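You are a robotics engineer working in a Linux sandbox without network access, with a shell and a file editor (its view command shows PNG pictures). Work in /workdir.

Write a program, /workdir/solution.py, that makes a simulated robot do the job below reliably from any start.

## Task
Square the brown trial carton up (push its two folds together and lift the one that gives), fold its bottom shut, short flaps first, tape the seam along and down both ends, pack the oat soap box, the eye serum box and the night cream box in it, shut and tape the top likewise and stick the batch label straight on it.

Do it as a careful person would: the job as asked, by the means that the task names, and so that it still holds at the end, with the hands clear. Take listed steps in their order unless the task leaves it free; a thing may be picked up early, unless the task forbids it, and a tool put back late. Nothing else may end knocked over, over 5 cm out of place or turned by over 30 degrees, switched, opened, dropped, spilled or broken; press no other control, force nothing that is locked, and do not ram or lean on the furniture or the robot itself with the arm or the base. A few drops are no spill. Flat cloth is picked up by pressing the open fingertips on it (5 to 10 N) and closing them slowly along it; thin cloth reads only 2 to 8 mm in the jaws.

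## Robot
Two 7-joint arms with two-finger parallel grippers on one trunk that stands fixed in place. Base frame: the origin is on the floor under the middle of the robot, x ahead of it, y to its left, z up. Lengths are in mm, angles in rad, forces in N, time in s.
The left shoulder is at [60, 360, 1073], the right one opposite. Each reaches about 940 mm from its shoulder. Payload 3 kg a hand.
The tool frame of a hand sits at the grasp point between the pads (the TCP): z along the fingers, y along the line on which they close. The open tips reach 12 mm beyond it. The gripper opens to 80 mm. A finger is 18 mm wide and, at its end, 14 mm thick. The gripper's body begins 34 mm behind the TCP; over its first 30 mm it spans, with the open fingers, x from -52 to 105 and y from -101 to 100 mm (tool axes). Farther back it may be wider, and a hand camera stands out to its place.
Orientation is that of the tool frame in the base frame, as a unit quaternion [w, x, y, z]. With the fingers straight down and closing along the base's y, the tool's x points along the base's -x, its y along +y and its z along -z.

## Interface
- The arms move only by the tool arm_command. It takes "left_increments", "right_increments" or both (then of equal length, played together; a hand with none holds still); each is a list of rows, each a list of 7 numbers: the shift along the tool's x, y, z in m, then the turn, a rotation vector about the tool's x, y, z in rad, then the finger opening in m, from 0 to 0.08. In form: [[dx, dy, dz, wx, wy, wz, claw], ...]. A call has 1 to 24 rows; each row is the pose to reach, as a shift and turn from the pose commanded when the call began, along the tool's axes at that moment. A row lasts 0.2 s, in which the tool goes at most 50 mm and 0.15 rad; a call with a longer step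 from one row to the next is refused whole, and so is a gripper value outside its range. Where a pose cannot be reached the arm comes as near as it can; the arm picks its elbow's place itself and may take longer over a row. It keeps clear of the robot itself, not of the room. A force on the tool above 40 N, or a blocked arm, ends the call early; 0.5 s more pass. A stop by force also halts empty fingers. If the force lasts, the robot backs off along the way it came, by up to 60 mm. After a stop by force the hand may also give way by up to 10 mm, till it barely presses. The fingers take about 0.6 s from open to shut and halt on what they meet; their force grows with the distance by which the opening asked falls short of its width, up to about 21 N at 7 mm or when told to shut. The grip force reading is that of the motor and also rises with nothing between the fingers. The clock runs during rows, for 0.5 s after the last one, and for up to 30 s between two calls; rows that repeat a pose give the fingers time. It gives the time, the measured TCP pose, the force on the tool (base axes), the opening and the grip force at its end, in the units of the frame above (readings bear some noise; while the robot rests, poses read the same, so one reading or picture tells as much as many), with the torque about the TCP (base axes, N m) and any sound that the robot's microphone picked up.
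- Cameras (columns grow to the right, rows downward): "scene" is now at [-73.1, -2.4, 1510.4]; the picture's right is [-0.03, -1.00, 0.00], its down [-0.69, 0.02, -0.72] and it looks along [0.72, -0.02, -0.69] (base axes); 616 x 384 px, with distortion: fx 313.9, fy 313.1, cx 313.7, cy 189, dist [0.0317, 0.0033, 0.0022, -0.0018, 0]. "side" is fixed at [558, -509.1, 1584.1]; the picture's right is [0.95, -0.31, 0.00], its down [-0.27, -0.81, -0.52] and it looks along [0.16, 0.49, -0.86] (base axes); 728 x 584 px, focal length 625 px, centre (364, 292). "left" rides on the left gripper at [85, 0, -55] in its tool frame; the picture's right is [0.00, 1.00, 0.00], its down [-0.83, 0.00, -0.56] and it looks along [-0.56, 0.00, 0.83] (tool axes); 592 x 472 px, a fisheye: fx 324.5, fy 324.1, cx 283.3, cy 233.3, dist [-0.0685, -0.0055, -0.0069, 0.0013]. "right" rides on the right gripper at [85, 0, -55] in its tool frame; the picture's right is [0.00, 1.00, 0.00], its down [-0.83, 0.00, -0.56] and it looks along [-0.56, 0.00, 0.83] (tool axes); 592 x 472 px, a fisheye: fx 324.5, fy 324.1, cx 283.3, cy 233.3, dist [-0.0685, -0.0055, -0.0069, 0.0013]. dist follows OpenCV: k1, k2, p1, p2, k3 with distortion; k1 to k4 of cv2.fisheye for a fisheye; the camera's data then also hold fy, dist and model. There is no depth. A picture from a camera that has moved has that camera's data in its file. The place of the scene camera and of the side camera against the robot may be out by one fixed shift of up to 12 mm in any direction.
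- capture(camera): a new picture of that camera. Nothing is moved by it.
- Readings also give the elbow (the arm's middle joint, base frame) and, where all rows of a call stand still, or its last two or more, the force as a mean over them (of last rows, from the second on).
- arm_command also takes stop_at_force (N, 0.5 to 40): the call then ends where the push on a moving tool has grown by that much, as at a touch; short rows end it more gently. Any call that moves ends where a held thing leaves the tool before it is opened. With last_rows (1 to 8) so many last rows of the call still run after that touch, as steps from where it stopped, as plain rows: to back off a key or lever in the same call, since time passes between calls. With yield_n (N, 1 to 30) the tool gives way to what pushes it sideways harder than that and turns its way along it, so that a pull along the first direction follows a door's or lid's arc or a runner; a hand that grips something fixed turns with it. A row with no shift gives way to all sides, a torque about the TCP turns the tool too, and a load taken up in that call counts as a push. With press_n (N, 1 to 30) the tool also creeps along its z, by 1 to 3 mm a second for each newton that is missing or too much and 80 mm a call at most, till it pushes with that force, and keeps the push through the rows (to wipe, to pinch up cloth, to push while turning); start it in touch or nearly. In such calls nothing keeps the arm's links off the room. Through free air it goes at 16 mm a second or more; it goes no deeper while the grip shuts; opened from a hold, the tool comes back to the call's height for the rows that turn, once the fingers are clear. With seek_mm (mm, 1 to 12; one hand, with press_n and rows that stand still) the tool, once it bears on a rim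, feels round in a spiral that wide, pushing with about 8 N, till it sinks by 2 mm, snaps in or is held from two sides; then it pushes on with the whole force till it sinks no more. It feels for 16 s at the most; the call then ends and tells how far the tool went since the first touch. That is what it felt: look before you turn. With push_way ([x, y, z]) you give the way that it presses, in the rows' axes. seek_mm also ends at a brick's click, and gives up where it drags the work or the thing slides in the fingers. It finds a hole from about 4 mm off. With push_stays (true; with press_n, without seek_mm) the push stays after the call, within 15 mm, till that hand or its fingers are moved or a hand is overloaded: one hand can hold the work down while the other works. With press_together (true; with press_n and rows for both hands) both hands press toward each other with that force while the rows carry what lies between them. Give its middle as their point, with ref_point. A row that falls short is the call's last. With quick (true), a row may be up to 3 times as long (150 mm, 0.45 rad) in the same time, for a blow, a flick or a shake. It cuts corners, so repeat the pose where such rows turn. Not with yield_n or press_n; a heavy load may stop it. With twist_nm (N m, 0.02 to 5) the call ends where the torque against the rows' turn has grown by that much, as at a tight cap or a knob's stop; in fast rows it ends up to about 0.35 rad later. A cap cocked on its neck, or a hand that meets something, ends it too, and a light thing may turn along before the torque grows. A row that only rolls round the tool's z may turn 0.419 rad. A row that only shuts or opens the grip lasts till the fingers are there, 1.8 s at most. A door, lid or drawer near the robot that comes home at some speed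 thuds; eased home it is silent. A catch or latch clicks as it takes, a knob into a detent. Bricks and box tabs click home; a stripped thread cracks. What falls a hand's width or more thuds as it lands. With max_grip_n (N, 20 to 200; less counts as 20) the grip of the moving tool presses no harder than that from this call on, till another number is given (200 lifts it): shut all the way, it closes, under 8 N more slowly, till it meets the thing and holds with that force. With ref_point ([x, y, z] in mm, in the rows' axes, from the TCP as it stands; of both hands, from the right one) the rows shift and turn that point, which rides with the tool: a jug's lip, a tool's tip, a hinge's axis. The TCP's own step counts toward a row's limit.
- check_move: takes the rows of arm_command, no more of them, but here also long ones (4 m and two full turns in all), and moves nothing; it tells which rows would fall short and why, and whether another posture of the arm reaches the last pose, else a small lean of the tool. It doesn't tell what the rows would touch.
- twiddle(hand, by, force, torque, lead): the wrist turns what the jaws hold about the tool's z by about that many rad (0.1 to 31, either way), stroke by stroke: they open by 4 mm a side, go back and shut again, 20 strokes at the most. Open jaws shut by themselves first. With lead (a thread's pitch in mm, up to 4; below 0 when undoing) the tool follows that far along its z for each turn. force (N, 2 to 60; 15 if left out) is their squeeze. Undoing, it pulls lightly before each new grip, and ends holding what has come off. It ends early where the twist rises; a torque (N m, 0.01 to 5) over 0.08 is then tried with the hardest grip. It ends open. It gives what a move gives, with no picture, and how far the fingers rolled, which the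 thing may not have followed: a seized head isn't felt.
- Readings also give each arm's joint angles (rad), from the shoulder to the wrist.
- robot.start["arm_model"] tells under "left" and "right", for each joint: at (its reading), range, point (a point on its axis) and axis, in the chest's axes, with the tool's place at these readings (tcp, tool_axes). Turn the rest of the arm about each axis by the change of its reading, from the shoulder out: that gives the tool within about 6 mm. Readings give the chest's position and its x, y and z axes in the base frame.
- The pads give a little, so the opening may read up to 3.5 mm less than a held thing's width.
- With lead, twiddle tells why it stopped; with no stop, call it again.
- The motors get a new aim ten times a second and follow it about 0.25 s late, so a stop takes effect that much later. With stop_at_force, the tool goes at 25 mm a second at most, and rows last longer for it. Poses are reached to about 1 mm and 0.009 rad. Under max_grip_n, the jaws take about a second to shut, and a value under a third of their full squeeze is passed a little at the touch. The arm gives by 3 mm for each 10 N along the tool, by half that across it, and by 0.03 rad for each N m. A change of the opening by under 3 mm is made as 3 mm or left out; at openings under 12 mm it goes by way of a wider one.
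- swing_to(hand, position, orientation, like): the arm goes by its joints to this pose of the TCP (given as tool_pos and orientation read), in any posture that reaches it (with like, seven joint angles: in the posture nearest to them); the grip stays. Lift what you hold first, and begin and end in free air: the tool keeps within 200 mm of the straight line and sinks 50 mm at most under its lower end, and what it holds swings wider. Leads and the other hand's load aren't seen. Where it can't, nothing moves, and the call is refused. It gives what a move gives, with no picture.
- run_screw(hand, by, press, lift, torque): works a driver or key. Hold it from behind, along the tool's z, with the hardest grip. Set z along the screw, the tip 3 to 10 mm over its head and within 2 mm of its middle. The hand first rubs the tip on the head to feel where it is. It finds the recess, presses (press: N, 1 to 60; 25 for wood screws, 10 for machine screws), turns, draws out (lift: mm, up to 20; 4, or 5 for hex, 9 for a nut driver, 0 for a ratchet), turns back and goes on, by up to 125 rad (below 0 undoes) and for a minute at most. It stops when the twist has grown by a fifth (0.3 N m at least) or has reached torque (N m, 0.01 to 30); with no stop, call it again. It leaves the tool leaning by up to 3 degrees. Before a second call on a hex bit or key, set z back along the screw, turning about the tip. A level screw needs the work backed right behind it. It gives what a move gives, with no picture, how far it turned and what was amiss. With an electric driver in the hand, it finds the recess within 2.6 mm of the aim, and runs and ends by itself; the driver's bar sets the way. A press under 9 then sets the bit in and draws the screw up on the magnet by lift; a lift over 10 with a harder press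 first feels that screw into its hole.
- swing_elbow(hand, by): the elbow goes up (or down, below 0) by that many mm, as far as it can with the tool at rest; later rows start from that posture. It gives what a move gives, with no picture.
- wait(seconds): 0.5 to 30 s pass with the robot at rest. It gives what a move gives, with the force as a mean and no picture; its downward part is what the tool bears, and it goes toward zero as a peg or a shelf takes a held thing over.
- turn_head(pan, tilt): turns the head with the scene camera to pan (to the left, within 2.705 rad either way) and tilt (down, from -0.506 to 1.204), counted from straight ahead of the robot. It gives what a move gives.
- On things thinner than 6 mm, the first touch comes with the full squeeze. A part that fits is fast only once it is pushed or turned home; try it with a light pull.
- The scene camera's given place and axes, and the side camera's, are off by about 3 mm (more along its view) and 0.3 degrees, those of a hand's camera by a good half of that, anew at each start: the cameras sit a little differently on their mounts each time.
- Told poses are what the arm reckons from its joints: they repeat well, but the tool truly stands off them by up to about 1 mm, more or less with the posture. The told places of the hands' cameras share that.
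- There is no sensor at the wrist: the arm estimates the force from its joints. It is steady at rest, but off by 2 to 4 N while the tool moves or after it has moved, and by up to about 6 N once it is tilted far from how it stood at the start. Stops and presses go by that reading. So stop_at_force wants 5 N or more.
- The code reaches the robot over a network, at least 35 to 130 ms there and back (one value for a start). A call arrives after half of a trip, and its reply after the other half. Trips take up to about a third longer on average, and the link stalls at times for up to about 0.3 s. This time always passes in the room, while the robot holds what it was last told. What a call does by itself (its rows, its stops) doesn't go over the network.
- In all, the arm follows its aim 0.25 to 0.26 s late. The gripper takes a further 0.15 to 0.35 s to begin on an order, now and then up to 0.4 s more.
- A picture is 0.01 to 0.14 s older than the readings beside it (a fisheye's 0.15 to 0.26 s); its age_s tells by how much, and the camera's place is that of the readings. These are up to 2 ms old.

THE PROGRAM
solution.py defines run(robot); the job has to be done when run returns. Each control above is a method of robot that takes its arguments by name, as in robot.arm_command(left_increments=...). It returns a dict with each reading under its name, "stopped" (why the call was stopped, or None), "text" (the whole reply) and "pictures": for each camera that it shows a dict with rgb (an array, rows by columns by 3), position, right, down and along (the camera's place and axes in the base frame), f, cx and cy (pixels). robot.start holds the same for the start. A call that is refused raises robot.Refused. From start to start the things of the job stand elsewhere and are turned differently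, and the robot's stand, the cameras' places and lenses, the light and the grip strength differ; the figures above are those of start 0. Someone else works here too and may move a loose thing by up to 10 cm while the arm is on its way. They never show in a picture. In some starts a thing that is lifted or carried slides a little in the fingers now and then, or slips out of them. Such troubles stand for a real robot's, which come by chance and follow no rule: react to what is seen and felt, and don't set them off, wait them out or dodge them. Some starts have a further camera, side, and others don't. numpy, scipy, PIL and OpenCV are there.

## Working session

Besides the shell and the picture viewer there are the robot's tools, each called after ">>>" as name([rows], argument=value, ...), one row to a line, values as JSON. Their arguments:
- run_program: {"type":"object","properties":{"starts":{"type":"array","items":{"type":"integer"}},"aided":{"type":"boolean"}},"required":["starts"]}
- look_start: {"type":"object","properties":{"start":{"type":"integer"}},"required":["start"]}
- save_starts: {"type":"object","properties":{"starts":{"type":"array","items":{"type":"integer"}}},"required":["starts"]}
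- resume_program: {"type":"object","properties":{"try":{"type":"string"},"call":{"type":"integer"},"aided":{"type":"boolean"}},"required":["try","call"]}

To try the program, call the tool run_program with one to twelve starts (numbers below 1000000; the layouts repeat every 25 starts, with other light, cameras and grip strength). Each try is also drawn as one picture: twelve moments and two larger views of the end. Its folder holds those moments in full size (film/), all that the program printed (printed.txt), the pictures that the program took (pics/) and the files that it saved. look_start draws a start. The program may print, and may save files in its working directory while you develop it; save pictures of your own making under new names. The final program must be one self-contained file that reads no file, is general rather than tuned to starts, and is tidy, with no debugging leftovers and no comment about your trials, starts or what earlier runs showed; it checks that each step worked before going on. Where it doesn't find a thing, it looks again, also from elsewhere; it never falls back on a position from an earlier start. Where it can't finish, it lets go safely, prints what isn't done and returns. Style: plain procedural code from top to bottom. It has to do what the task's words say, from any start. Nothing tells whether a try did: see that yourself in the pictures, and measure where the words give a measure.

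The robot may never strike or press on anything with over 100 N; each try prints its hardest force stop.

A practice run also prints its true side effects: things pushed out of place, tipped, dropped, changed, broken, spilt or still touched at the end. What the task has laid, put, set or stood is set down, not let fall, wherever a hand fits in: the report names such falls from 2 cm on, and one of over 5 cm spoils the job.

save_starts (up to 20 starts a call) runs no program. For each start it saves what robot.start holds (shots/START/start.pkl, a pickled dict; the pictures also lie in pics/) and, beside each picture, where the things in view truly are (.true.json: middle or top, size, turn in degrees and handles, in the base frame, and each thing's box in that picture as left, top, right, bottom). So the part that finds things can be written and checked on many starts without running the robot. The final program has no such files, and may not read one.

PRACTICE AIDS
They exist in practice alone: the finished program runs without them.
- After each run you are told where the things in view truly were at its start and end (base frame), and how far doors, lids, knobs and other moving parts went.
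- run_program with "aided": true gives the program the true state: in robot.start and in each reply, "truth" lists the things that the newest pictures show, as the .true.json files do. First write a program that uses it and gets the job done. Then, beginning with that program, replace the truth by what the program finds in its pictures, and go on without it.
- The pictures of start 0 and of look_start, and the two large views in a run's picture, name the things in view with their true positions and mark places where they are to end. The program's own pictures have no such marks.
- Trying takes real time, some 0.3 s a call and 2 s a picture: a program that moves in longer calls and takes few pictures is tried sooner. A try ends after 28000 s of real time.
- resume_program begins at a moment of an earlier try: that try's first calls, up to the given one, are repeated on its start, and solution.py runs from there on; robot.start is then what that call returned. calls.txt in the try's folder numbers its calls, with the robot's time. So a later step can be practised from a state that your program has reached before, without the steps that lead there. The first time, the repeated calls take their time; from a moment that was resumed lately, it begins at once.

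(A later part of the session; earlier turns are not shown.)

```bash
cd /workdir/src; cat c_boxes.py d_erect.py z_run.py; cat mk.py; cat ../lg
```

```text
# ---------------------------------------------------------------- the three boxes

def survey():
    """Finds the table's edges and, roughly, the boxes."""
    rest(*HANDS)
    S["last"] = S["robot"].turn_head(pan=0.0, tilt=0.8)
    picture = snapshot("scene")
    S["front"], S["edge"] = table_edges(picture)
    need(480 < S["front"] < 680 and S["edge"] < -250, "the table's edges were not found")
    print("   table", S["front"], S["edge"])  #DEV
    for name, (_, size) in BOXES.items():
        near = spot_box(picture, name)
        if near is not None:
            S["boxes"][name] = level(near, TABLE), 0.0, size


def note_box(picture, name, near):
    box = locate_box(picture, name, near)
    if box is not None:
        S["boxes"][name] = box
    print("    box", name, box and (box[0][:2], round(box[1]), box[2][1]), "true", true(name))  #DEV
    return box


def find_box(name):
    """Looks for a box where it was last, then where the head sees it, then all over the table's right part."""
    sweep = [vec(x, S["edge"] + y, TABLE) for y in (120, 300, 480) for x in (660, 820)]
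    for near in [S["boxes"].get(name, [None])[0], "head", *sweep]:
        if isinstance(near, str):
            rest("right")
            near = spot_box(snapshot("scene"), name)
        if near is not None and note_box(look_down("right", near, S["clear"]), name, near):
            return S["boxes"][name]
    raise RuntimeError(f"the {name} was not found")


def other_boxes(name):
    return [box for other, box in S["boxes"].items() if other != name]


def opening_for(box):
    return min(80.0, box[2][1] + 24)


def clearance(name, pose):
    """The room that the open right hand has at a pose, to the table and to the other boxes."""
    points = hand_points(pose, opening_for(S["boxes"][name]))
    return min(room(points, other_boxes(name)), 2 * (points[:, 2].min() - TABLE))


def grasps(name):
    """Ways to take a box across its width, the handiest first, as (pose, the same pose with the pads upright)."""
    p, yaw, size = S["boxes"][name]
    found = []
    for way, tilt, aside, off in itertools.product(yaw + np.arange(0, 360, 90 if size[0] == size[1] else 180),
                                                   range(-40, 31, 10), range(-18, 19, 6), (0, -0.25, 0.25)):
        at = p + UP * (size[2] - 9 + 0.1 * abs(tilt)) + heading(way) * off * size[0]
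        pose = at, turned(heading(way), aside) @ facing(way, tilt)
        if can_take("right", pose) and can_take("right", drawn_back(pose, 110)):
            spare = clearance(name, pose)
            cost = abs(tilt) / 4 + abs(aside) + 24 * abs(off) + abs(roll_of("right", pose)[0]) / 30
            found += [(cost + 3 * max(0, 12 - spare), pose, (at, facing(way, tilt)))] * int(spare > 2)
    return [(pose, upright) for _, pose, upright in sorted(found, key=lambda entry: entry[0])]


def holds_box(name):
    return abs(gap("right") - S["boxes"][name][2][1] + 1.5) < 4.5


def take_box(name, choose):
    """Picks a box up with the grasp that choose() names. Returns what choose() planned, or None if it failed."""
    box = S["boxes"][name]
    for _ in range(3):
        plan = choose(name)
        if plan is None:
            return None
        travel("right", drawn_back(plan[0], 110), S["clear"], claw=opening_for(box))
        before, box = box, note_box(snapshot("right"), name, box[0])
        if box is None:
            return None
        if np.linalg.norm(box[0] - before[0]) < 15 and abs(wrap(box[1] - before[1], 90)) < 10:
            break
    plan = choose(name)
    if plan is None:
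        return None
    travel("right", drawn_back(plan[0], 60), 0, step=20)
    if not feel("right", plan[0][0], 7):
        attempt({"right": [plan[0]]}, claw=box[2][1] - 7)
        if holds_box(name) and not attempt({"right": [(plan[0][0] + 48 * UP, plan[0][1])]}, step=12):
            if holds_box(name):
                return plan
    release_box(name)
    return None


def release_box(name):
    move("right", claw=opening_for(S["boxes"][name]))
    move("right", drawn_back(S["aim"]["right"], 110)[0], step=25)


def parking(name):
    """A grasp for a box and the pose that sets it down in a row along the table's right edge."""
    p, yaw, size = S["boxes"][name]
    body = lattice(-size[0] / 2, size[0] / 2, -size[1] / 2, size[1] / 2, 0, size[2])
    places = [vec(x, S["edge"] + 62, TABLE) for x in np.arange(S["front"] + 25 + size[0] / 2, 930, 8)]
    places = [place for place in places if room(body + place, other_boxes(name)) > 20]
    for pose, (at, upright) in grasps(name):
        way = azimuth(upright[:, 0])
        for place in places:
            for turn in (turned(UP, 180 - way), turned(UP, -way)):
                put = place + turn @ (at - p), turn @ upright
                if can_take("right", put) and clearance(name, put) > 8:
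                    return pose, put, place
    return None


def park_boxes():
    """Sets the boxes aside, so that the carton has room."""
    for name in BOXES:
        find_box(name)
    waiting = sorted(BOXES, key=lambda name: S["boxes"][name][0][1])
    for _ in range(12):
        name = waiting[0]
        plan = take_box(name, parking)
        if plan:
            _, put, place = plan
            print("    park", name, plan[0][0], "lean", plan[0][1][:, 2] * 57, "->", place)  #DEV
            if not attempt({"right": route("right", (put[0] + 15 * UP, put[1]), put[0][2] + 48)}, step=25):
                attempt({"right": [(put[0] - 2 * UP, put[1])]}, step=5, stop_at_force=6)
                S["boxes"][name] = place, 0.0, S["boxes"][name][2]
            release_box(name)
        p, yaw, size = note_box(snapshot("right"), name, S["boxes"][name][0]) or find_box(name)
        waiting.remove(name)
        if abs(p[1] - S["edge"] - 62) > 15 or abs(wrap(yaw, 90 if size[0] == size[1] else 180)) > 15:
            waiting.append(name)
        if not waiting:
            return rest("right")
    raise RuntimeError("the boxes could not be set aside")


# ---------------------------------------------------------------- squaring the carton

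def find_flat(near=None):
    """Looks for the flat carton with the left hand: where it is expected, where the head sees it, elsewhere."""
    for near in [near, "head", *[vec(700, y, TABLE) for y in (250, 50)]]:
        if isinstance(near, str):
            rest("left")
            near = (locate_flat(snapshot("scene")) or [None])[0]
        flat = None if near is None else locate_flat(look_down("left", near + vec(-40, 60, 0), 1060))
        if flat:
            print("    flat", flat); said()  #DEV
            return flat
    raise RuntimeError("the flat carton was not found")


def fetch_carton():
    """Drags the flat carton to where both hands reach its folds."""
    goal = vec(max(700, S["front"] + 134), max(S["edge"] + 338, -120), TABLE)
    middle, yaw = find_flat()
    for _ in range(5):
        if abs(middle[0] - goal[0]) < 8 and abs(middle[1] - goal[1]) < 14 and abs(yaw - 90) < 4:
            S["flat"] = middle, yaw
            return
        spot = middle + 83 * heading(yaw)
        travel("left", (level(spot, TABLE + 110), facing(yaw + 90, 8)), 900, claw=80)
        if feel("left", level(spot, TABLE + 17)) and measured("left")[0][2] < TABLE + 35:
            follow({"left": [S["aim"]["left"]] * 4}, press_n=8)
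            end = level(goal + 83 * Y + 0.04 * (goal - middle), S["aim"]["left"][0][2]), facing(180, 8)
            move("left", *end, step=max(6, np.linalg.norm(goal - middle) / 22), press_n=8)
            middle = goal
        shift("left", 60 * UP, step=20)
        middle, yaw = find_flat(middle)
    raise RuntimeError("the flat carton could not be drawn into place")


def squeeze(by, newtons, step):
    """Moves the right hand while it pushes to the left."""
    p, r = S["aim"]["right"]
    follow({"right": [(p + by, r)] * (1 if np.any(by) else 8)}, step=step, press_n=newtons,
           push_way=[float(v) for v in r.T @ Y])


def on_right_wall(corner, angle):
    """The pose in which the right fingertips bear the right wall at an angle; corner is the foot of the left wall."""
    r = facing(-90, max(0.0, angle - 90) / 2)
    tip = vec(0, -WIDTH * cos(angle), WIDTH * sin(angle)) - 14 * (UP if angle < 90 else vec(0, -cos(angle), sin(angle)))
    return corner - LENGTH * Y + tip - r @ vec(-9, 0, TIP), r


def on_left_fold(corner, angle):
    """The pose in which the left fingertips back the left fold and the hand leans clear of the rising wall."""
    tilt = np.clip(angle - 38, 0, 25)
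    r, high = facing(90, tilt), 18 * sin(tilt) + 1.5
    return corner + vec(0, -high * cos(angle) / sin(angle), high) - r @ vec(-9, 0, TIP), r


def pop_open():
    """Pushes the two folds together and lifts the right one, which gives."""
    middle, yaw = S["flat"]
    outside = [(level(middle + side * (FLAT / 2 + 24) * Y, TABLE + 40), facing(side * 90)) for side in (1, -1)]
    travel_both([(p + 60 * UP, r) for p, r in outside], 900, claw=44)
    both([outside], step=15)
    for hand, (p, _) in zip(HANDS, outside):
        need(feel(hand, level(p, TABLE + 5), 5) and measured(hand)[0][2] < TABLE + 17, "no room beside the carton")
    show("table")  #DEV
    (left, r), (right, s) = S["aim"]["left"], S["aim"]["right"]
    both([((left + vec(0, -21, 0.5), r), (right + vec(0, 15, 2.5), s))], step=4)
    show("in")  #DEV
    for newtons in (14, 28):
        squeeze(0 * UP, newtons, 2)
    show("pressed"); peek()  #DEV
    need(abs(measured("left")[0][1] - measured("right")[0][1] - FLAT - 18) < 12, "the folds are not between the hands")
    for by, newtons, step in (((0, 0, 26), 28, 2), ((0, 4, 26), 28, 2), ((0, 8, 21), 12, 3), ((0, 8, 21), 12, 3)):
        squeeze(vec(*by), newtons, step)
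        show("lift"); peek()  #DEV
    need(measured("left")[0][1] - measured("right")[0][1] < FLAT - 4, "the carton did not open")
    corner = vec(middle[0], measured("left")[0][1] - 11, TABLE)
    both([(on_left_fold(corner, angle), on_right_wall(corner, angle)) for angle in range(44, 67, 4)], step=8)
    pause(4)
    show("held"); peek()  #DEV
    follow({"right": [on_right_wall(corner, angle) for angle in range(60, 15, -5)]}, step=12)
    show("let"); peek()  #DEV
    shift("right", -15 * Y)
    shift("left", vec(0, 25, 10), step=10)
    S["tube"] = corner, 90.0, 25.0
    print("    corner", corner); peek()  #DEV


def bend_square():
    """Holds the carton by its lowest flap and bends the walls past upright, so that they spring back square."""
    corner, yaw, angle = S["tube"]
    edge = corner - X * (WALL / 2 + FLAP) - Y * 110
    r = facing(180, 56)
    hold = by_tip(edge + vec(14, 0, 22), r)[0]
    travel("left", (hold + vec(-50, 0, 30), r), 920, claw=0)
    follow({"left": [(hold - 25 * X, r), (hold, r)]}, step=10)
    need(feel("left", hold - 22 * UP), "the lowest flap was not met")
    shift("left", -9 * UP, step=3)
    show("flap", "left"); peek()  #DEV
    follow({"right": [on_right_wall(corner, a) for a in np.arange(angle - 5, 126, 5)]}, step=8)
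    show("125"); peek()  #DEV
    idle = force("right")
    for most in range(128, 146, 2):
        follow({"right": [on_right_wall(corner, most)]}, step=4)
        show(f"{most}", "right")  #DEV
        if np.linalg.norm(force("right") - idle) > 7:
            break
    peek()  #DEV
    pause(10)
    follow({"right": [on_right_wall(corner, a) for a in np.arange(most, 74, -5)]}, step=15)
    peek("let")  #DEV
    follow({"left": [(hold, r), (hold + vec(-50, 0, 10), r)]}, step=10)
    shift("right", vec(0, -30, 80))
    peek("free")  #DEV


# ---------------------------------------------------------------- turning and placing the carton

def clasping(pinch, yaw, roll, half):
    """The poses in which the open fingertips of the two hands are on the end walls."""
    axis = heading(yaw)
    down = turned(axis, roll) @ -UP
    slant = 14 * min(1.0, 1.42 * cos(roll))
    return [by_tip(pinch + side * axis * (half + 9 * sin(slant)),
                   axes(down * sin(slant) - side * axis * cos(slant), -down)) for side in (1, -1)]


def span():
    """Half the distance between the fingertips of the two hands."""
    left, right = [p + TIP * r[:, 2] for p, r in map(measured, HANDS)]
    return np.linalg.norm(left - right) / 2


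def tumble(middle, yaw, offset, roll, goal):
    """Takes the carton by its end walls and gives it a quarter turn, its top going away from the robot.

    middle and goal are the middle of its walls before and after; the hands take it at an offset from there.
    """
    pinch, end = middle + turned(UP, yaw - 90) @ offset, goal + turned(Y, 90) @ offset
    travel_both(clasping(pinch + 50 * UP, yaw, roll, 150), 1060, claw=50)
    both([clasping(pinch, yaw, roll, 135)], step=15)
    both([clasping(pinch, yaw, roll, 109.5)], step=5)
    half = span() - 9 * abs(S["aim"]["left"][1][:, 2] @ turned(heading(yaw), roll) @ UP)
    show(f"clasp {half:.1f}")  #DEV
    need(111 < half < 116, "the carton is not between the hands")
    half -= 3.6
    both([clasping(pinch + 20 * UP, yaw, roll, half)], step=8)
    both([clasping(pinch + (end - pinch) * t + UP * (20 + 55 * sin(180 * t)), yaw + (90 - yaw) * t, roll + 90 * t, half)
          for t in np.linspace(0.1, 1, 10)], step=12, turn=0.08)
    show("turned"); peek()  #DEV
    both([clasping(end, 90, roll + 90, half)], step=5)
    show("down")  #DEV
    both([clasping(end, 90, roll + 90, 135)], step=8)
    both([clasping(end + 60 * UP, 90, roll + 90, 150), clasping(level(end, 1060), 90, 0, 200)])


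def look_at_carton(hinge, bend):
    """Finds the standing carton from above, with the right hand."""
    middle, yaw = S["carton"]
    for eye in (level(middle, 1300), level(middle - 60 * Y, 1330)):
        found = fit_carton(look_from("right", eye), lambda x, y, yaw: standing_carton(x, y, yaw, hinge, bend),
                           (*middle[:2], yaw))
        if found is not None:
            S["carton"] = vec(*found[:2], TABLE), found[2]
            return
    raise RuntimeError("the carton does not stand as it should")


def slide_by_flap(goal, yaw, top):
    """Takes the carton by its upright near flap and slides it to a place and azimuth."""
    def on_flap(middle, way, z):
        return level(middle + heading(way + 90) * WIDTH / 2, z), facing(way + 180)
    middle, way = S["carton"]
    travel("right", on_flap(middle, way, top + 30), top + 80, claw=44)
    need(not feel("right", on_flap(middle, way, top - 7)[0]), "the flap was not where it seemed")
    move("right", claw=0)
    show("flap", "right")  #DEV
    need(gap("right") > 0.7, "the flap was missed")
    follow({"right": [on_flap(middle + (goal - middle) * t, way + (yaw - way) * t, top - 6.5)
                      for t in np.linspace(0.1, 1, 10)]}, step=10, turn=0.06)
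    move("right", claw=44)
    shift("right", 50 * UP, step=20)
    S["carton"] = goal, yaw


# ---------------------------------------------------------------- the flaps

def facing_tips(turn, out, z):
    """Poses with the two hands' fingertips opposite each other, out from the carton's middle.

    With turn 0 they are on the line of the seam, with turn 90 across it. The wrists lean apart where the hands
    are close, and together where the far one would be out of reach.
    """
    middle, yaw = S["carton"]
    tilt = np.interp(out, (46, 58, 87, 132, 152), (12, 10, 3, -4, -12))
    return [by_tip(level(middle + heading(way) * out, z), facing(way, tilt)) for way in (yaw + turn, yaw + turn + 180)]


def spread_long_flaps(hinge):
    rest(*HANDS, posture=ELBOW_OUT)
    travel_both(facing_tips(90, 100, hinge + 110), hinge + 140, claw=0)
    both([facing_tips(90, 58, hinge + 100), facing_tips(90, 58, hinge + 55)], step=15)
    both([facing_tips(90, 66 + 55 * sin(bend), hinge + 2 + 55 * cos(bend)) for bend in range(0, 81, 10)], step=10)
    pause(2)
    both([facing_tips(90, 110, hinge + 110)])
    peek("spread")  #DEV


def fold_short_flaps(hinge):
    """Bends the short flaps far into the carton, so that they spring back level."""
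    low = hinge - 4
    both([facing_tips(45, 130, hinge + 110), facing_tips(0, 132, hinge + 100)])
    both([facing_tips(0, 130, low + 50)], step=15)
    both([facing_tips(0, 121 - 50 * sin(bend), low + 2 + 50 * cos(bend)) for bend in range(0, 91, 10)], step=10)
    both([facing_tips(0, out, low - deep) for out, deep in ((64, 15), (68, 32), (89, 32))], step=8)
    pause(4)
    show("deep"); peek()  #DEV
    both([facing_tips(0, 64, low - 25), facing_tips(0, 64, low + 40), facing_tips(0, 70, hinge + 100)], step=15)
    peek("shorts")  #DEV


def fold_long_flaps(hinge):
    both([facing_tips(45, 130, hinge + 100), facing_tips(90, 150, hinge + 90)])
    both([facing_tips(90, 152, hinge + 32)], step=15)
    both([facing_tips(90, 100, hinge + 45), facing_tips(90, 58, hinge + 42)], step=10)
    both([facing_tips(90, 48, hinge + 25), facing_tips(90, 46, hinge + 1)], step=8)
    pause(3)
    show("long"); peek()  #DEV
    both([facing_tips(90, 50, hinge + 70), facing_tips(90, 100, hinge + 130)])
    peek("longs")  #DEV


# ---------------------------------------------------------------- the job

def begin(robot):
    S.update(robot=robot, last=robot.start, chest=vec(*robot.start["chest position"]), sounds=[], boxes={}, clear=940.0)
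    S["aim"] = {hand: measured(hand) for hand in HANDS}
    S["claw"] = {hand: gap(hand) for hand in HANDS}


def run(robot):
    begin(robot)
#!/usr/bin/env python3
"""mk.py final | mk.py dev [CODE] [RUN MARK[#k]] ; env PEEK=0 turns dev pictures off"""
import sys, glob, pickle, base64, re, os, py_compile
parts = sorted(glob.glob('/workdir/src/[a-z]_*.py'))
text = "".join(open(p).read() for p in parts)
if sys.argv[1] == 'final':
    text = "".join(l for l in text.splitlines(True) if not l.rstrip().endswith('#DEV'))
else:
    code = sys.argv[2] if len(sys.argv) > 2 else ""
    saved = None
    if len(sys.argv) > 3:
        folder = glob.glob(f'/workdir/runs/{sys.argv[3]}*')[0]
        side, marks, _ = pickle.load(open(glob.glob(folder + '/**/state.pkl', recursive=True)[0], 'rb'))
        name, _, k = sys.argv[4].partition('#')
        m = [m for m in marks if m[0] == name][int(k or 0)]
        saved = base64.b64encode(pickle.dumps((m[1], side, m[2]))).decode()
        print("resume", os.path.basename(folder), "call", m[1])
    trace = open('/workdir/src/trace.txt').read().split()
    text += f"\nSAVED = {saved!r}\nCODE = {code!r}\nTRACE = {trace!r}\nPEEK = {os.environ.get('PEEK', '1') == '1'}\n" + open('/workdir/src/overlay.py').read()
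open('/workdir/solution.py', 'w').write(text)
py_compile.compile('/workdir/solution.py', doraise=True)
#!/bin/bash
d=$(ls -d /workdir/runs/${1:-[0-9]}* | tail -1); sed 's/| inside.*//; s/| C \[.*//; s/ [blfr]t=-\?[01]\b//g' $d/log.txt
```

```bash
cd /workdir; ./lg 050 | tail -50; ls runs/050 runs/050/pics | head -60
```

```text
> take_gun @184 t=378
    white [652.8 508.6 181.4] 0.95 ([652.0, 507.0, 805.0], -88.0, 0)
    white [646.7 506.1   2. ] 0.97 ([652.0, 507.0, 805.0], -88.0, 0)
    gun [717.7 643.1  10.4] 0.95 ([764.0, 669.0, 759.0], 10.0, 0)
    [nip] @199 l [717.7 643.5 778.2] e[0.  0.4 0.2] F[ 2.1 -0.4  1. ] g21.9
    gun [708.7 692.3  10.7] 0.95 ([755.0, 719.0, 759.0], 10.0, 0)
    [deep] @207 l [708.7 691.9 742.1] e[-0.  -0.4  1. ] F[-0.2 -0.4  2.1] g40.7
    [gun up] @209 l [708.6 692.  769.5] e[-0.1 -0.3 -0.5] F[ 0.9 -0.3 -3.8] g22.1
    fit [657.3  57.3  35.9] 0.979
    T  @215 bb=44 bw=91 fb=44 lb=90 lw=89 rb=90 rw=89 | mid [656.5  57.  856. ] az 36.1 
> tack_flaps @215 t=433
    [hold] @217 r [593.6  11.4 922. ] e[0.9 0.9 8. ] F[ 1.4  0.1 14.9] g68.3
    T  @218 bb=90 bw=91 fb=90 lb=90 lw=89 rb=90 rw=89 | mid [656.5  57.  856. ] az 36.1 
    [touch] @220 l [ 782.6  127.9 1076.4] e[0.4 0.3 2.5] F[ 1.9 -0.8  3.1] g22.1
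    [touch] @220 r [593.6  11.4 922. ] e[0.9 0.9 8. ] F[ 1.8  0.  14.9] g68.3
    T  @221 bb=90 bw=91 fb=90 lb=90 lw=89 rb=90 rw=89 | mid [656.5  57.  856. ] az 36.1 
    [far] @222 l [ 839.5  170.3 1069. ] e[-0.3  1.   1.2] F[ 0.3 -1.2  0.4] g21.9
    [far] @222 r [593.6  11.4 922. ] e[0.9 0.9 8. ] F[ 1.8 -0.3 14.8] g68.3
    T  @223 bb=90 bw=91 fb=90 lb=90 lw=89 rb=90 rw=89 | mid [656.5  57.  856. ] az 36.1 
   !! 224 stopped in row 24 (left hand): the force on the tool passed its limit at 42 N (the readings are from after the stop); the commanded pose is now the me
DEV EXC 224     ~~~~~~^^^^^^^^^^^^^^^^^^^^^^^^^^^^^^^^^^^^^^^^^^^^^^^^^^^^^^^^^^^^^^
  File "solution.py", line 204, in follow
    need(why is None, f"a move was stopped ({why})")
    ~~~~^^^^^^^^^^^^^^^^^^^^^^^^^^^^^^^^^^^^^^^^^^^^
  File "solution.py", line 149, in need
    raise RuntimeError(trouble)
RuntimeError: a move was stopped (stopped in row 24 (left hand): the force on the tool passed its limit at 42 N (the readings are from after the stop); the commanded pose is now the measured one)

END @224 t=456.8 real=123ls: cannot access 'runs/050': No such file or directory
ls: cannot access 'runs/050/pics': No such file or directory
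```

```bash
cd /workdir; d=$(ls -d runs/050*); echo $d; ls $d $d/pics $d/film; cat $d/calls.txt | tail -12 | cut -c1-300; ls; ls dev
```

```text
runs/050_start20
runs/050_start20:
calls.txt
film
film.png
joints.txt
log.txt
pics
printed.txt
solution.py
state.pkl

runs/050_start20/film:
00_367s.png
01_381s.png
02_381s.png
03_388s.png
04_388s.png
05_409s.png
06_409s.png
07_432s.png
08_432s.png
09_457s.png
10_457s.png
11_457s.png

runs/050_start20/pics:
228_scene.json
228_scene.png
231_left.json
231_left.png
234_scene.json
234_scene.png
237_left.json
237_left.png
246_left.json
246_left.png
258_right.json
258_right.png
261_side.json
261_side.png
264_side.json
264_side.png
266_side.json
266_side.png
213 432.0 s arm_command
214 433.1 s wait
215 433.2 s capture
216 439.3 s arm_command
217 442.5 s arm_command
218 442.6 s capture
219 445.6 s arm_command
220 448.0 s arm_command
221 448.2 s capture
222 451.2 s arm_command
223 451.3 s capture
224 456.8 s arm_command
__pycache__
dev
lg
pics
runs
shots
solution.py
src
start0
base.py
cam.py
devlib.py
e1.py
e10.py
e11.py
e12.py
e2.py
e3.py
e4.py
e5.py
e6.py
e7.py
e8.py
e9.py
kin.py
mk.sh
offline.py
sheet.py
tools_truth.py
```

View /workdir/runs/050_start20/film/11_457s.png

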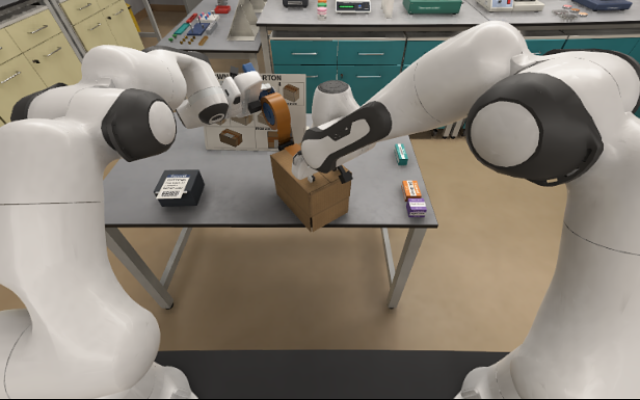

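View /workdir/runs/050_start20/pics/266_side.png

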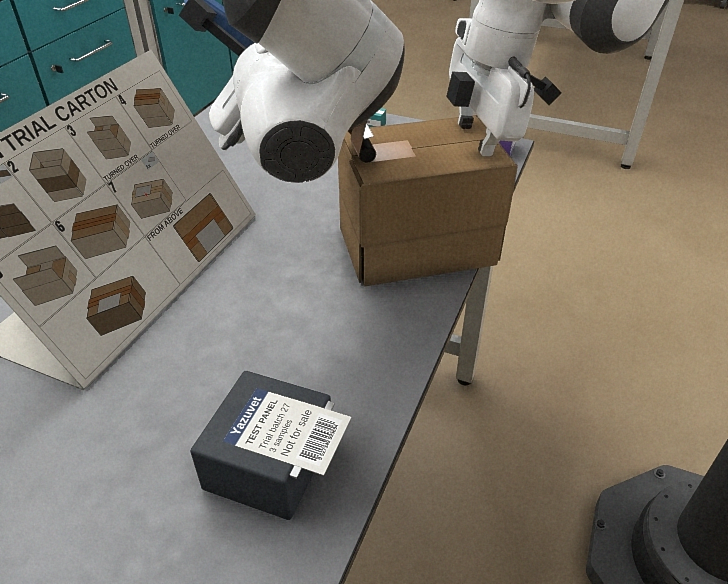

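```bash
cd /workdir; d=$(ls -d runs/038*); ls $d; grep -n "def \|gun" $d/solution.py | tail -60
```

```text
calls.txt
film
film.png
pics
printed.txt
solution.py
state.pkl
11:def vec(*a):
15:def unit(v):
20:def rot(axis, deg):
24:def rotz(deg):
28:def axes(z, x):
35:def down(yaw=0.0):
39:def measured(hand):
45:def force(hand):
49:def gap(hand):
53:def sync(hand):
57:def begin(robot):
66:def blend(a, b, t):
71:def follow(paths, step=40.0, turn=0.13, claws=None, **options):
118:def move(hand, p=None, r=None, claw=None, **options):
124:def shift(hand, d, **options):
128:def grip(hand, claw, **options):
132:def swing(hand, p, r, like=None):
139:def capture(camera):
144:def camera_pose(eye, target, top=UP):
154:def forward(hand, q):
169:def inverse(hand, p, r, q, rounds=60):
189:def joints(hand):
193:def project(pic, points):
213:def rays(pic, pixels):
235:def on_plane(pic, pixels, point, normal=UP):
241:def sample(pic, points, image=None):
247:def grid(origin, across, along, us, vs):
252:def show(tag="", hands=HANDS):
257:def tru(*keys):
267:def ang(tag=""):
272:def lean(az, tilt, roll=0.0):
278:def pause(t=0.5):
280:def descend(hand, z, above=20, n=5):
284:def carton():
287:def push_way(hand, d):
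289:def tmove_box(name, to, yaw=0):
300:def gunpose():
302:    if "blue tape gun" not in T:
304:    t = T["blue tape gun"]
307:def gun_at(p, s, gamma):
308:    """Tool pose with the roller's middle at p, travel direction s, gun leaning by gamma toward s."""
312:def roller():
314:def parts():
318:def tube():
321:def clasp(middle, axis, roll, half):
332:def both(poses, **o):
334:def tip(p, r):
336:def facing(out, tilt):
340:def pair(c, way, radial, z, tl, tr):
344:def log():
349:def restore():
354:def gun_down(p=vec(709, 511, 0)):
357:def peek(hand, eye, target, top=UP):
359:def run(robot):
365:    S["aim"]["left"] = gun_at(at(20, 0, H + 60), s, 45)
367:    def go(a, z, g, tag="", **o):
368:        why = follow({"left": [gun_at(at(a, 0, z), s, g)]}, step=o.pop("step", 6), **o); f = force("left")
380:    gun_down()
```

```bash
cd /workdir; d=$(ls -d runs/038*); sed -n 300,385p $d/solution.py | cut -c1-220; cat $d/printed.txt | cut -c1-200 | head -40; cat runs/050_start20/joints.txt | tail -5; cat src/arms.py
```

```text
def gunpose():
    capture("left"); T = tru()
    if "blue tape gun" not in T:
        capture("side"); capture("scene"); T = tru()
    t = T["blue tape gun"]
    return np.array(t["centre"]), t["yaw"]
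ROLLER = vec(-188.5, -32.5, -16.4)
def gun_at(p, s, gamma):
    """Tool pose with the roller's middle at p, travel direction s, gun leaning by gamma toward s."""
    s = unit(s); g = np.radians(gamma)
    R = axes(np.cross(s, UP), s * np.sin(g) + UP * np.cos(g))
    return np.asarray(p, float) - R @ ROLLER, R
def roller():
    p, R = measured("left"); return p + R @ ROLLER
def parts():
    for cam in ("side", "scene"):
        capture(cam); T = tru()
    return {n.replace("brown trial carton", "").strip(): t for n, t in T.items()}
def tube():
    P = parts(); a, b = np.array(P["left wall"]["centre"]), np.array(P["right wall"]["centre"])
    return (a + b) / 2, unit((a - b) * [1, 1, 0])
def clasp(middle, axis, roll, half):
    """Poses of both hands with their open fingertips on the two end walls."""
    e = rot(axis, roll) @ np.cross(axis, UP)
    d = np.cross(axis, e)
    a = np.radians(14) * np.clip(1.42 * np.cos(np.radians(roll)), -1, 1)
    out = {}
    for hand, side in (("left", 1), ("right", -1)):
        z = -side * axis * np.cos(a) + d * np.sin(a)
        r = axes(z, -d)
        out[hand] = (middle + side * axis * (half + 9 * abs(np.sin(a))) - 12.6 * z, r)
    return out
def both(poses, **o):
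    return follow({h: [p[h] for p in poses] for h in HANDS}, **o)
def tip(p, r):
    return np.asarray(p, float) - 12.6 * r[:, 2], r
def facing(out, tilt):
    """Fingers down, camera toward out, the wrist leaning toward out by tilt."""
    out = unit(out); t = np.radians(tilt)
    return axes(-UP * np.cos(t) - out * np.sin(t), out)
def pair(c, way, radial, z, tl, tr):
    return {"left": tip(vec(*c[:2], z) + way * radial, facing(way, tl)), "right": tip(vec(*c[:2], z) - way * radial, facing(-way, tr))}
import pickle, base64, copy
LOG = []
def log():
    for l in S["last"]["text"].split("\n"):
        if l.startswith("heard"): print("   **", S["last"]["time_s"], l)
    LOG.append((S["last"]["time_s"], copy.deepcopy({k: S[k] for k in ("aim", "claw", "job") if k in S})))
    pickle.dump(LOG, open("state.pkl", "wb"))
def restore():
    if SAVED and S["last"]["time_s"] > 0:
        old = [e for e in pickle.loads(base64.b64decode(SAVED)) if e[0] <= S["last"]["time_s"] + 0.01]
        if old:
            S.update(copy.deepcopy(old[-1][1])); LOG.extend(old[-3:])
def gun_down(p=vec(709, 511, 0)):
    move("left", [650, 400, 1150]); move("left", [p[0], p[1], 950], down(10)); move("left", [p[0], p[1], 770], step=20)
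    move("left", [p[0], p[1], 747], step=5); grip("left", 50); shift("left", [0, 0, 250], step=20)
def peek(hand, eye, target, top=UP):
    p, r = camera_pose(np.asarray(eye, float), target, top); move(hand, p, r); pause(0.5); return capture(hand)
def run(robot):
    begin(robot)
    S["claw"].update(right=70, left=0)
    C = vec(722.5, -9, 0); s = rotz(46) @ vec(1, 0, 0); m = np.cross(UP, s); H = 907.5
    at = lambda a, b, z: C + s * a + m * b + UP * z
    loc = lambda p: vec((p - C) @ s, (p - C) @ m, p[2])
    S["aim"]["left"] = gun_at(at(20, 0, H + 60), s, 45)
    E, T = 112.5, 908.5
    def go(a, z, g, tag="", **o):
        why = follow({"left": [gun_at(at(a, 0, z), s, g)]}, step=o.pop("step", 6), **o); f = force("left")
        print(tag, g, loc(roller()), "F", vec(f @ s, f @ m, f[2]), "gap", gap("left"), "R", force("right"), why)
    go(20, T + 30, 45); go(20, T + 9, 45); go(E, T + 9, 50)
    for t, g in ((30, 55), (60, 60), (90, 65)):
        go(E + 9 * np.sin(np.radians(t)), T + 9 * np.cos(np.radians(t)), g, t)
    for d in (15, 30, 50):
        go(E + 9, T - d, 65, d)
    capture("side"); ang()
    for g in (55, 50, 45, 40, 35, 30):
        go(E + 11, T - 50, g, "cut")
    go(E + 25, T - 50, 30, "off"); go(E + 45, T - 40, 30, "off")
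    shift("left", m * 60 + UP * 60, step=15); shift("left", m * 100 + UP * 60, step=15)
    gun_down()
    move("left", [800, 330, 1000], down(-90))
    peek("left", at(260, 100, 1020), at(112, 0, 880), -UP)
SAVED = None
 45 [ 21.6  -0.4 938.3] F [-2.7 -1.5 -6.3] gap 22.1 R [-1.9 -3.4 18.3] None
   ** 418.3 heard: rip
 45 [ 18.2  -0.2 920.5] F [-3.4 -1.8 -2. ] gap 21.8 R [-1.2 -3.4 17.8] None
   ** 422.5 heard: rip, rip
 50 [112.7   1.8 919. ] F [-1.7 -2.4  0.2] gap 21.8 R [-1.1 -3.4 17.9] None
30 55 [120.    1.  913.5] F [-2.5  0.2 -4.8] gap 22.1 R [-1.6 -3.5 18.2] None
60 60 [122.9   0.5 911.2] F [-1.3 -1.4 -4.4] gap 22.1 R [-1.9 -3.7 18.6] None
   ** 426.6 heard: rip
90 65 [126.    1.1 904.7] F [-0.2 -0.6 -5.3] gap 22.1 R [-1.6 -4.  18.2] None
15 65 [126.    0.5 889.1] F [-0.  -1.3 -5.3] gap 22.1 R [-1.5 -3.9 17.9] None
30 65 [125.9   0.3 874.5] F [ 1.3 -0.5 -4. ] gap 22.1 R [-1.6 -3.4 17.7] None
50 65 [125.8   0.  854.4] F [ 0.  -1.5 -4.6] gap 22.1 R [-2.  -3.4 18.5] None
     bb=90 bt=1 bw=92 fb=90 ft=1 lb=92 rb=102 rt=-0 rw=88 | C [668.0, 46.0, 856.0] y-134 t90 | inside [724.0, -7.0, 901.0] y-134 tNone
cut 55 [125.7   0.4 857.1] F [-2.3 -1.8 -4.8] gap 22.1 R [-1.5 -3.5 18.3] None
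cut 50 [125.9   0.9 857.7] F [-1.3 -0.7 -5.3] gap 22.1 R [-1.4 -3.6 18. ] None
cut 45 [125.5   1.8 859. ] F [-0.6 -1.  -5.8] gap 22.1 R [-1.3 -3.8 18.1] None
   ** 435.8 heard: snap
cut 40 [126.3   1.4 859. ] F [-0.6 -2.4 -4.8] gap 22.1 R [-1.6 -3.2 18.6] None
cut 35 [126.8   0.8 857.7] F [ 1.3 -0.8 -5.4] gap 22.1 R [-1.9 -3.6 18.4] None
cut 30 [127.2   1.5 858.9] F [ 1.4 -1.4 -4.8] gap 22.4 R [-2.4 -3.8 19.1] None
off 30 [139.2   0.3 858.2] F [-3.2 -0.4 -5.9] gap 22.4 R [-1.7 -3.4 18.6] None
off 30 [158.8   0.9 868.3] F [-2.9 -2.1 -5.9] gap 22.4 R [-1.7 -3.7 18.4] None
217 arm_command [ 619.8  339.9 1150.1] [-18  15  -4 110  78 108  79] [ 214  414 1356] | [593.6  11.4 922. ] [ 28  24   7 111  -5  36   2] [ 236 -255 1328]
219 arm_command [ 782.2  127.6 1116.4] [  2  23  10 102 119  51  88] [ 258  339 1332] | [593.6  11.4 922. ] [ 28  24   7 111  -5  36   2] [ 236 -255 1328]
220 arm_command [ 782.6  127.9 1076.4] [  1  27  10 102 121  53  85] [ 273  340 1320] | [593.6  11.4 922. ] [ 28  24   7 111  -5  36   2] [ 236 -255 1328]
222 arm_command [ 839.5  170.3 1069. ] [ -1  35   8  90 114  54  95] [ 310  351 1283] | [593.6  11.4 922. ] [ 28  24   7 111  -5  36   2] [ 236 -255 1328]
224 arm_command [ 880.4  204.  1028.8] [ -2  45   6  79 112  57 103] [ 343  359 1237] | [592.2  10.3 922.5] [ 28  24   7 111  -5  37   1] [ 235 -256 1328]
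exec(open('/workdir/src/off.py').read())
exec(open('/workdir/dev/kin.py').read())
S['model']=pickle.load(open('/workdir/shots/0/start.pkl','rb'))['arm_model']
def spheres(hand,q):
    p,r,pts,ways=forward(hand,q)
    W=pts[5]; f=unit(W-pts[3]); inward=ways[5]*(-1 if hand=='left' else 1); z=r[:,2]; F=p-207*z
    return [('plate',W+85*inward,50),('fore',W-120*f+75*inward,42),('fore2',W-250*f,60),('W',W,55),('F',F,55),('top',F-45*z,48),('fl',F+75*z,46),('elbow',pts[3],75)]
def arm_gap(ql,qr):
    return min((round(np.linalg.norm(a[1]-b[1])-a[2]-b[2]),a[0],b[0]) for a in spheres('left',ql) for b in spheres('right',qr))
def track(hand,q,poses):
    """follows poses with least joint motion; returns the joint path or the index that fails"""
    out=[]; at=forward(hand,q)[:2]
    for k,goal in enumerate(poses):
        n=int(max(1,np.linalg.norm(goal[0]-at[0])/25,Rotation.from_matrix(at[1].T@goal[1]).magnitude()/0.1))
        for i in range(n):
            q2=inverse(hand,*blend(at,goal,(i+1)/n),q)
            if q2 is None: return out+[None]
            q=q2
        at=goal; out.append(q)
    return out
def swivel(hand,q,deg):
    p,r,pts,ways=forward(hand,q)
    def ang(q):
        pts=forward(hand,q)[2]; ax=unit(pts[5]-pts[0]); e=pts[3]-pts[0]; e-=ax*(e@ax); up=unit(UP-ax*ax[2]); out=np.cross(up,ax)*(1 if hand=='left' else -1)
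        return np.degrees(np.arctan2(e@out,e@up))
    if deg is None: return ang(q)
    q=np.array(q,float)
    for _ in range(400):
        if abs(ang(q)-deg)<0.7: break
        h,_,pts,ways=forward(hand,q); J=np.vstack([np.cross(ways,h-pts).T/300,ways.T]); n=np.linalg.svd(J)[2][-1]*0.02
        c=[inverse(hand,p,r,q+s*n) for s in (1,-1)]; c=[x for x in c if x is not None]
        if not c: break
        q=min(c,key=lambda x:abs(ang(x)-deg))
    return q
deg=lambda q: None if q is None else np.round(np.degrees(q)).astype(int)
REST={h:(vec(520,430 if h=='left' else -430,1080),facing(180)) for h in HANDS}
def rest_q(hand,sw): return swivel(hand,inverse(hand,*REST[hand],np.radians([-8,-14,0,133,0,61,-9])),sw)
def go(hand,q,pose,height):
    S['aim']={hand:forward(hand,q)[:2]}
    return track(hand,q,route(hand,pose,height))[-1]

from scipy.spatial import cKDTree
GUN=np.vstack([lattice(-23,106,-11,11,-34,0),lattice(-190,-20,-35,20,8,13),lattice(-200,-176,-45,-20,-45,10)]+[vec(-84+55*cos(a),25.5+55*sin(a),z)[None] for a in range(0,360,15) for z in (-41,-15,8)])
def clouds(hand,q,opening,gun=False):
    p,r=forward(hand,q)[:2]; pts=hand_points((p,r),opening)
    return np.vstack([pts,p+GUN@r.T]) if gun else pts
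def full_gap(ql,qr,ol=22,orr=80,gun=True):
    a,b=clouds('left',ql,ol,gun),clouds('right',qr,orr)
    d=cKDTree(a).query(b)[0].min()
    e=min((np.linalg.norm(a-c,axis=1).min()-r,n) for n,c,r in spheres('right',qr)); f=min((np.linalg.norm(b-c,axis=1).min()-r,n) for n,c,r in spheres('left',ql))
    return round(d),(round(e[0]),e[1]),(round(f[0]),f[1]),arm_gap(ql,qr)
HOME={h:inverse(h,*REST[h],ELBOW_OUT) for h in HANDS}
```

```bash
cd /workdir; d=$(ls -d runs/038*); ls $d/pics; cat dev/sheet.py
```

```text
295_side.json
295_side.png
316_left.json
316_left.png
import sys
from PIL import Image, ImageDraw
def sheet(files,out,cols,scale=1.0,crop=None,labels=None):
    ims=[Image.open(f).convert('RGB') if isinstance(f,str) else f for f in files]
    if crop: ims=[i.crop(crop) for i in ims]
    ims=[i.resize((int(i.width*scale),int(i.height*scale)),Image.LANCZOS) for i in ims]
    w=max(i.width for i in ims);h=max(i.height for i in ims)
    rows=(len(ims)+cols-1)//cols
    S=Image.new('RGB',(w*cols,h*rows))
    d=ImageDraw.Draw(S)
    for k,i in enumerate(ims):
        S.paste(i,(k%cols*w,k//cols*h))
        lab=labels[k] if labels else (files[k][-28:] if isinstance(files[k],str) else str(k))
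        d.rectangle((k%cols*w,k//cols*h,k%cols*w+6*len(lab)+4,k//cols*h+12),fill=(0,0,0))
        d.text((k%cols*w+2,k//cols*h),lab,fill=(255,255,0))
    S.save(out)
if __name__=='__main__':
    sheet(sys.argv[4:],sys.argv[1],int(sys.argv[2]),float(sys.argv[3]))
```

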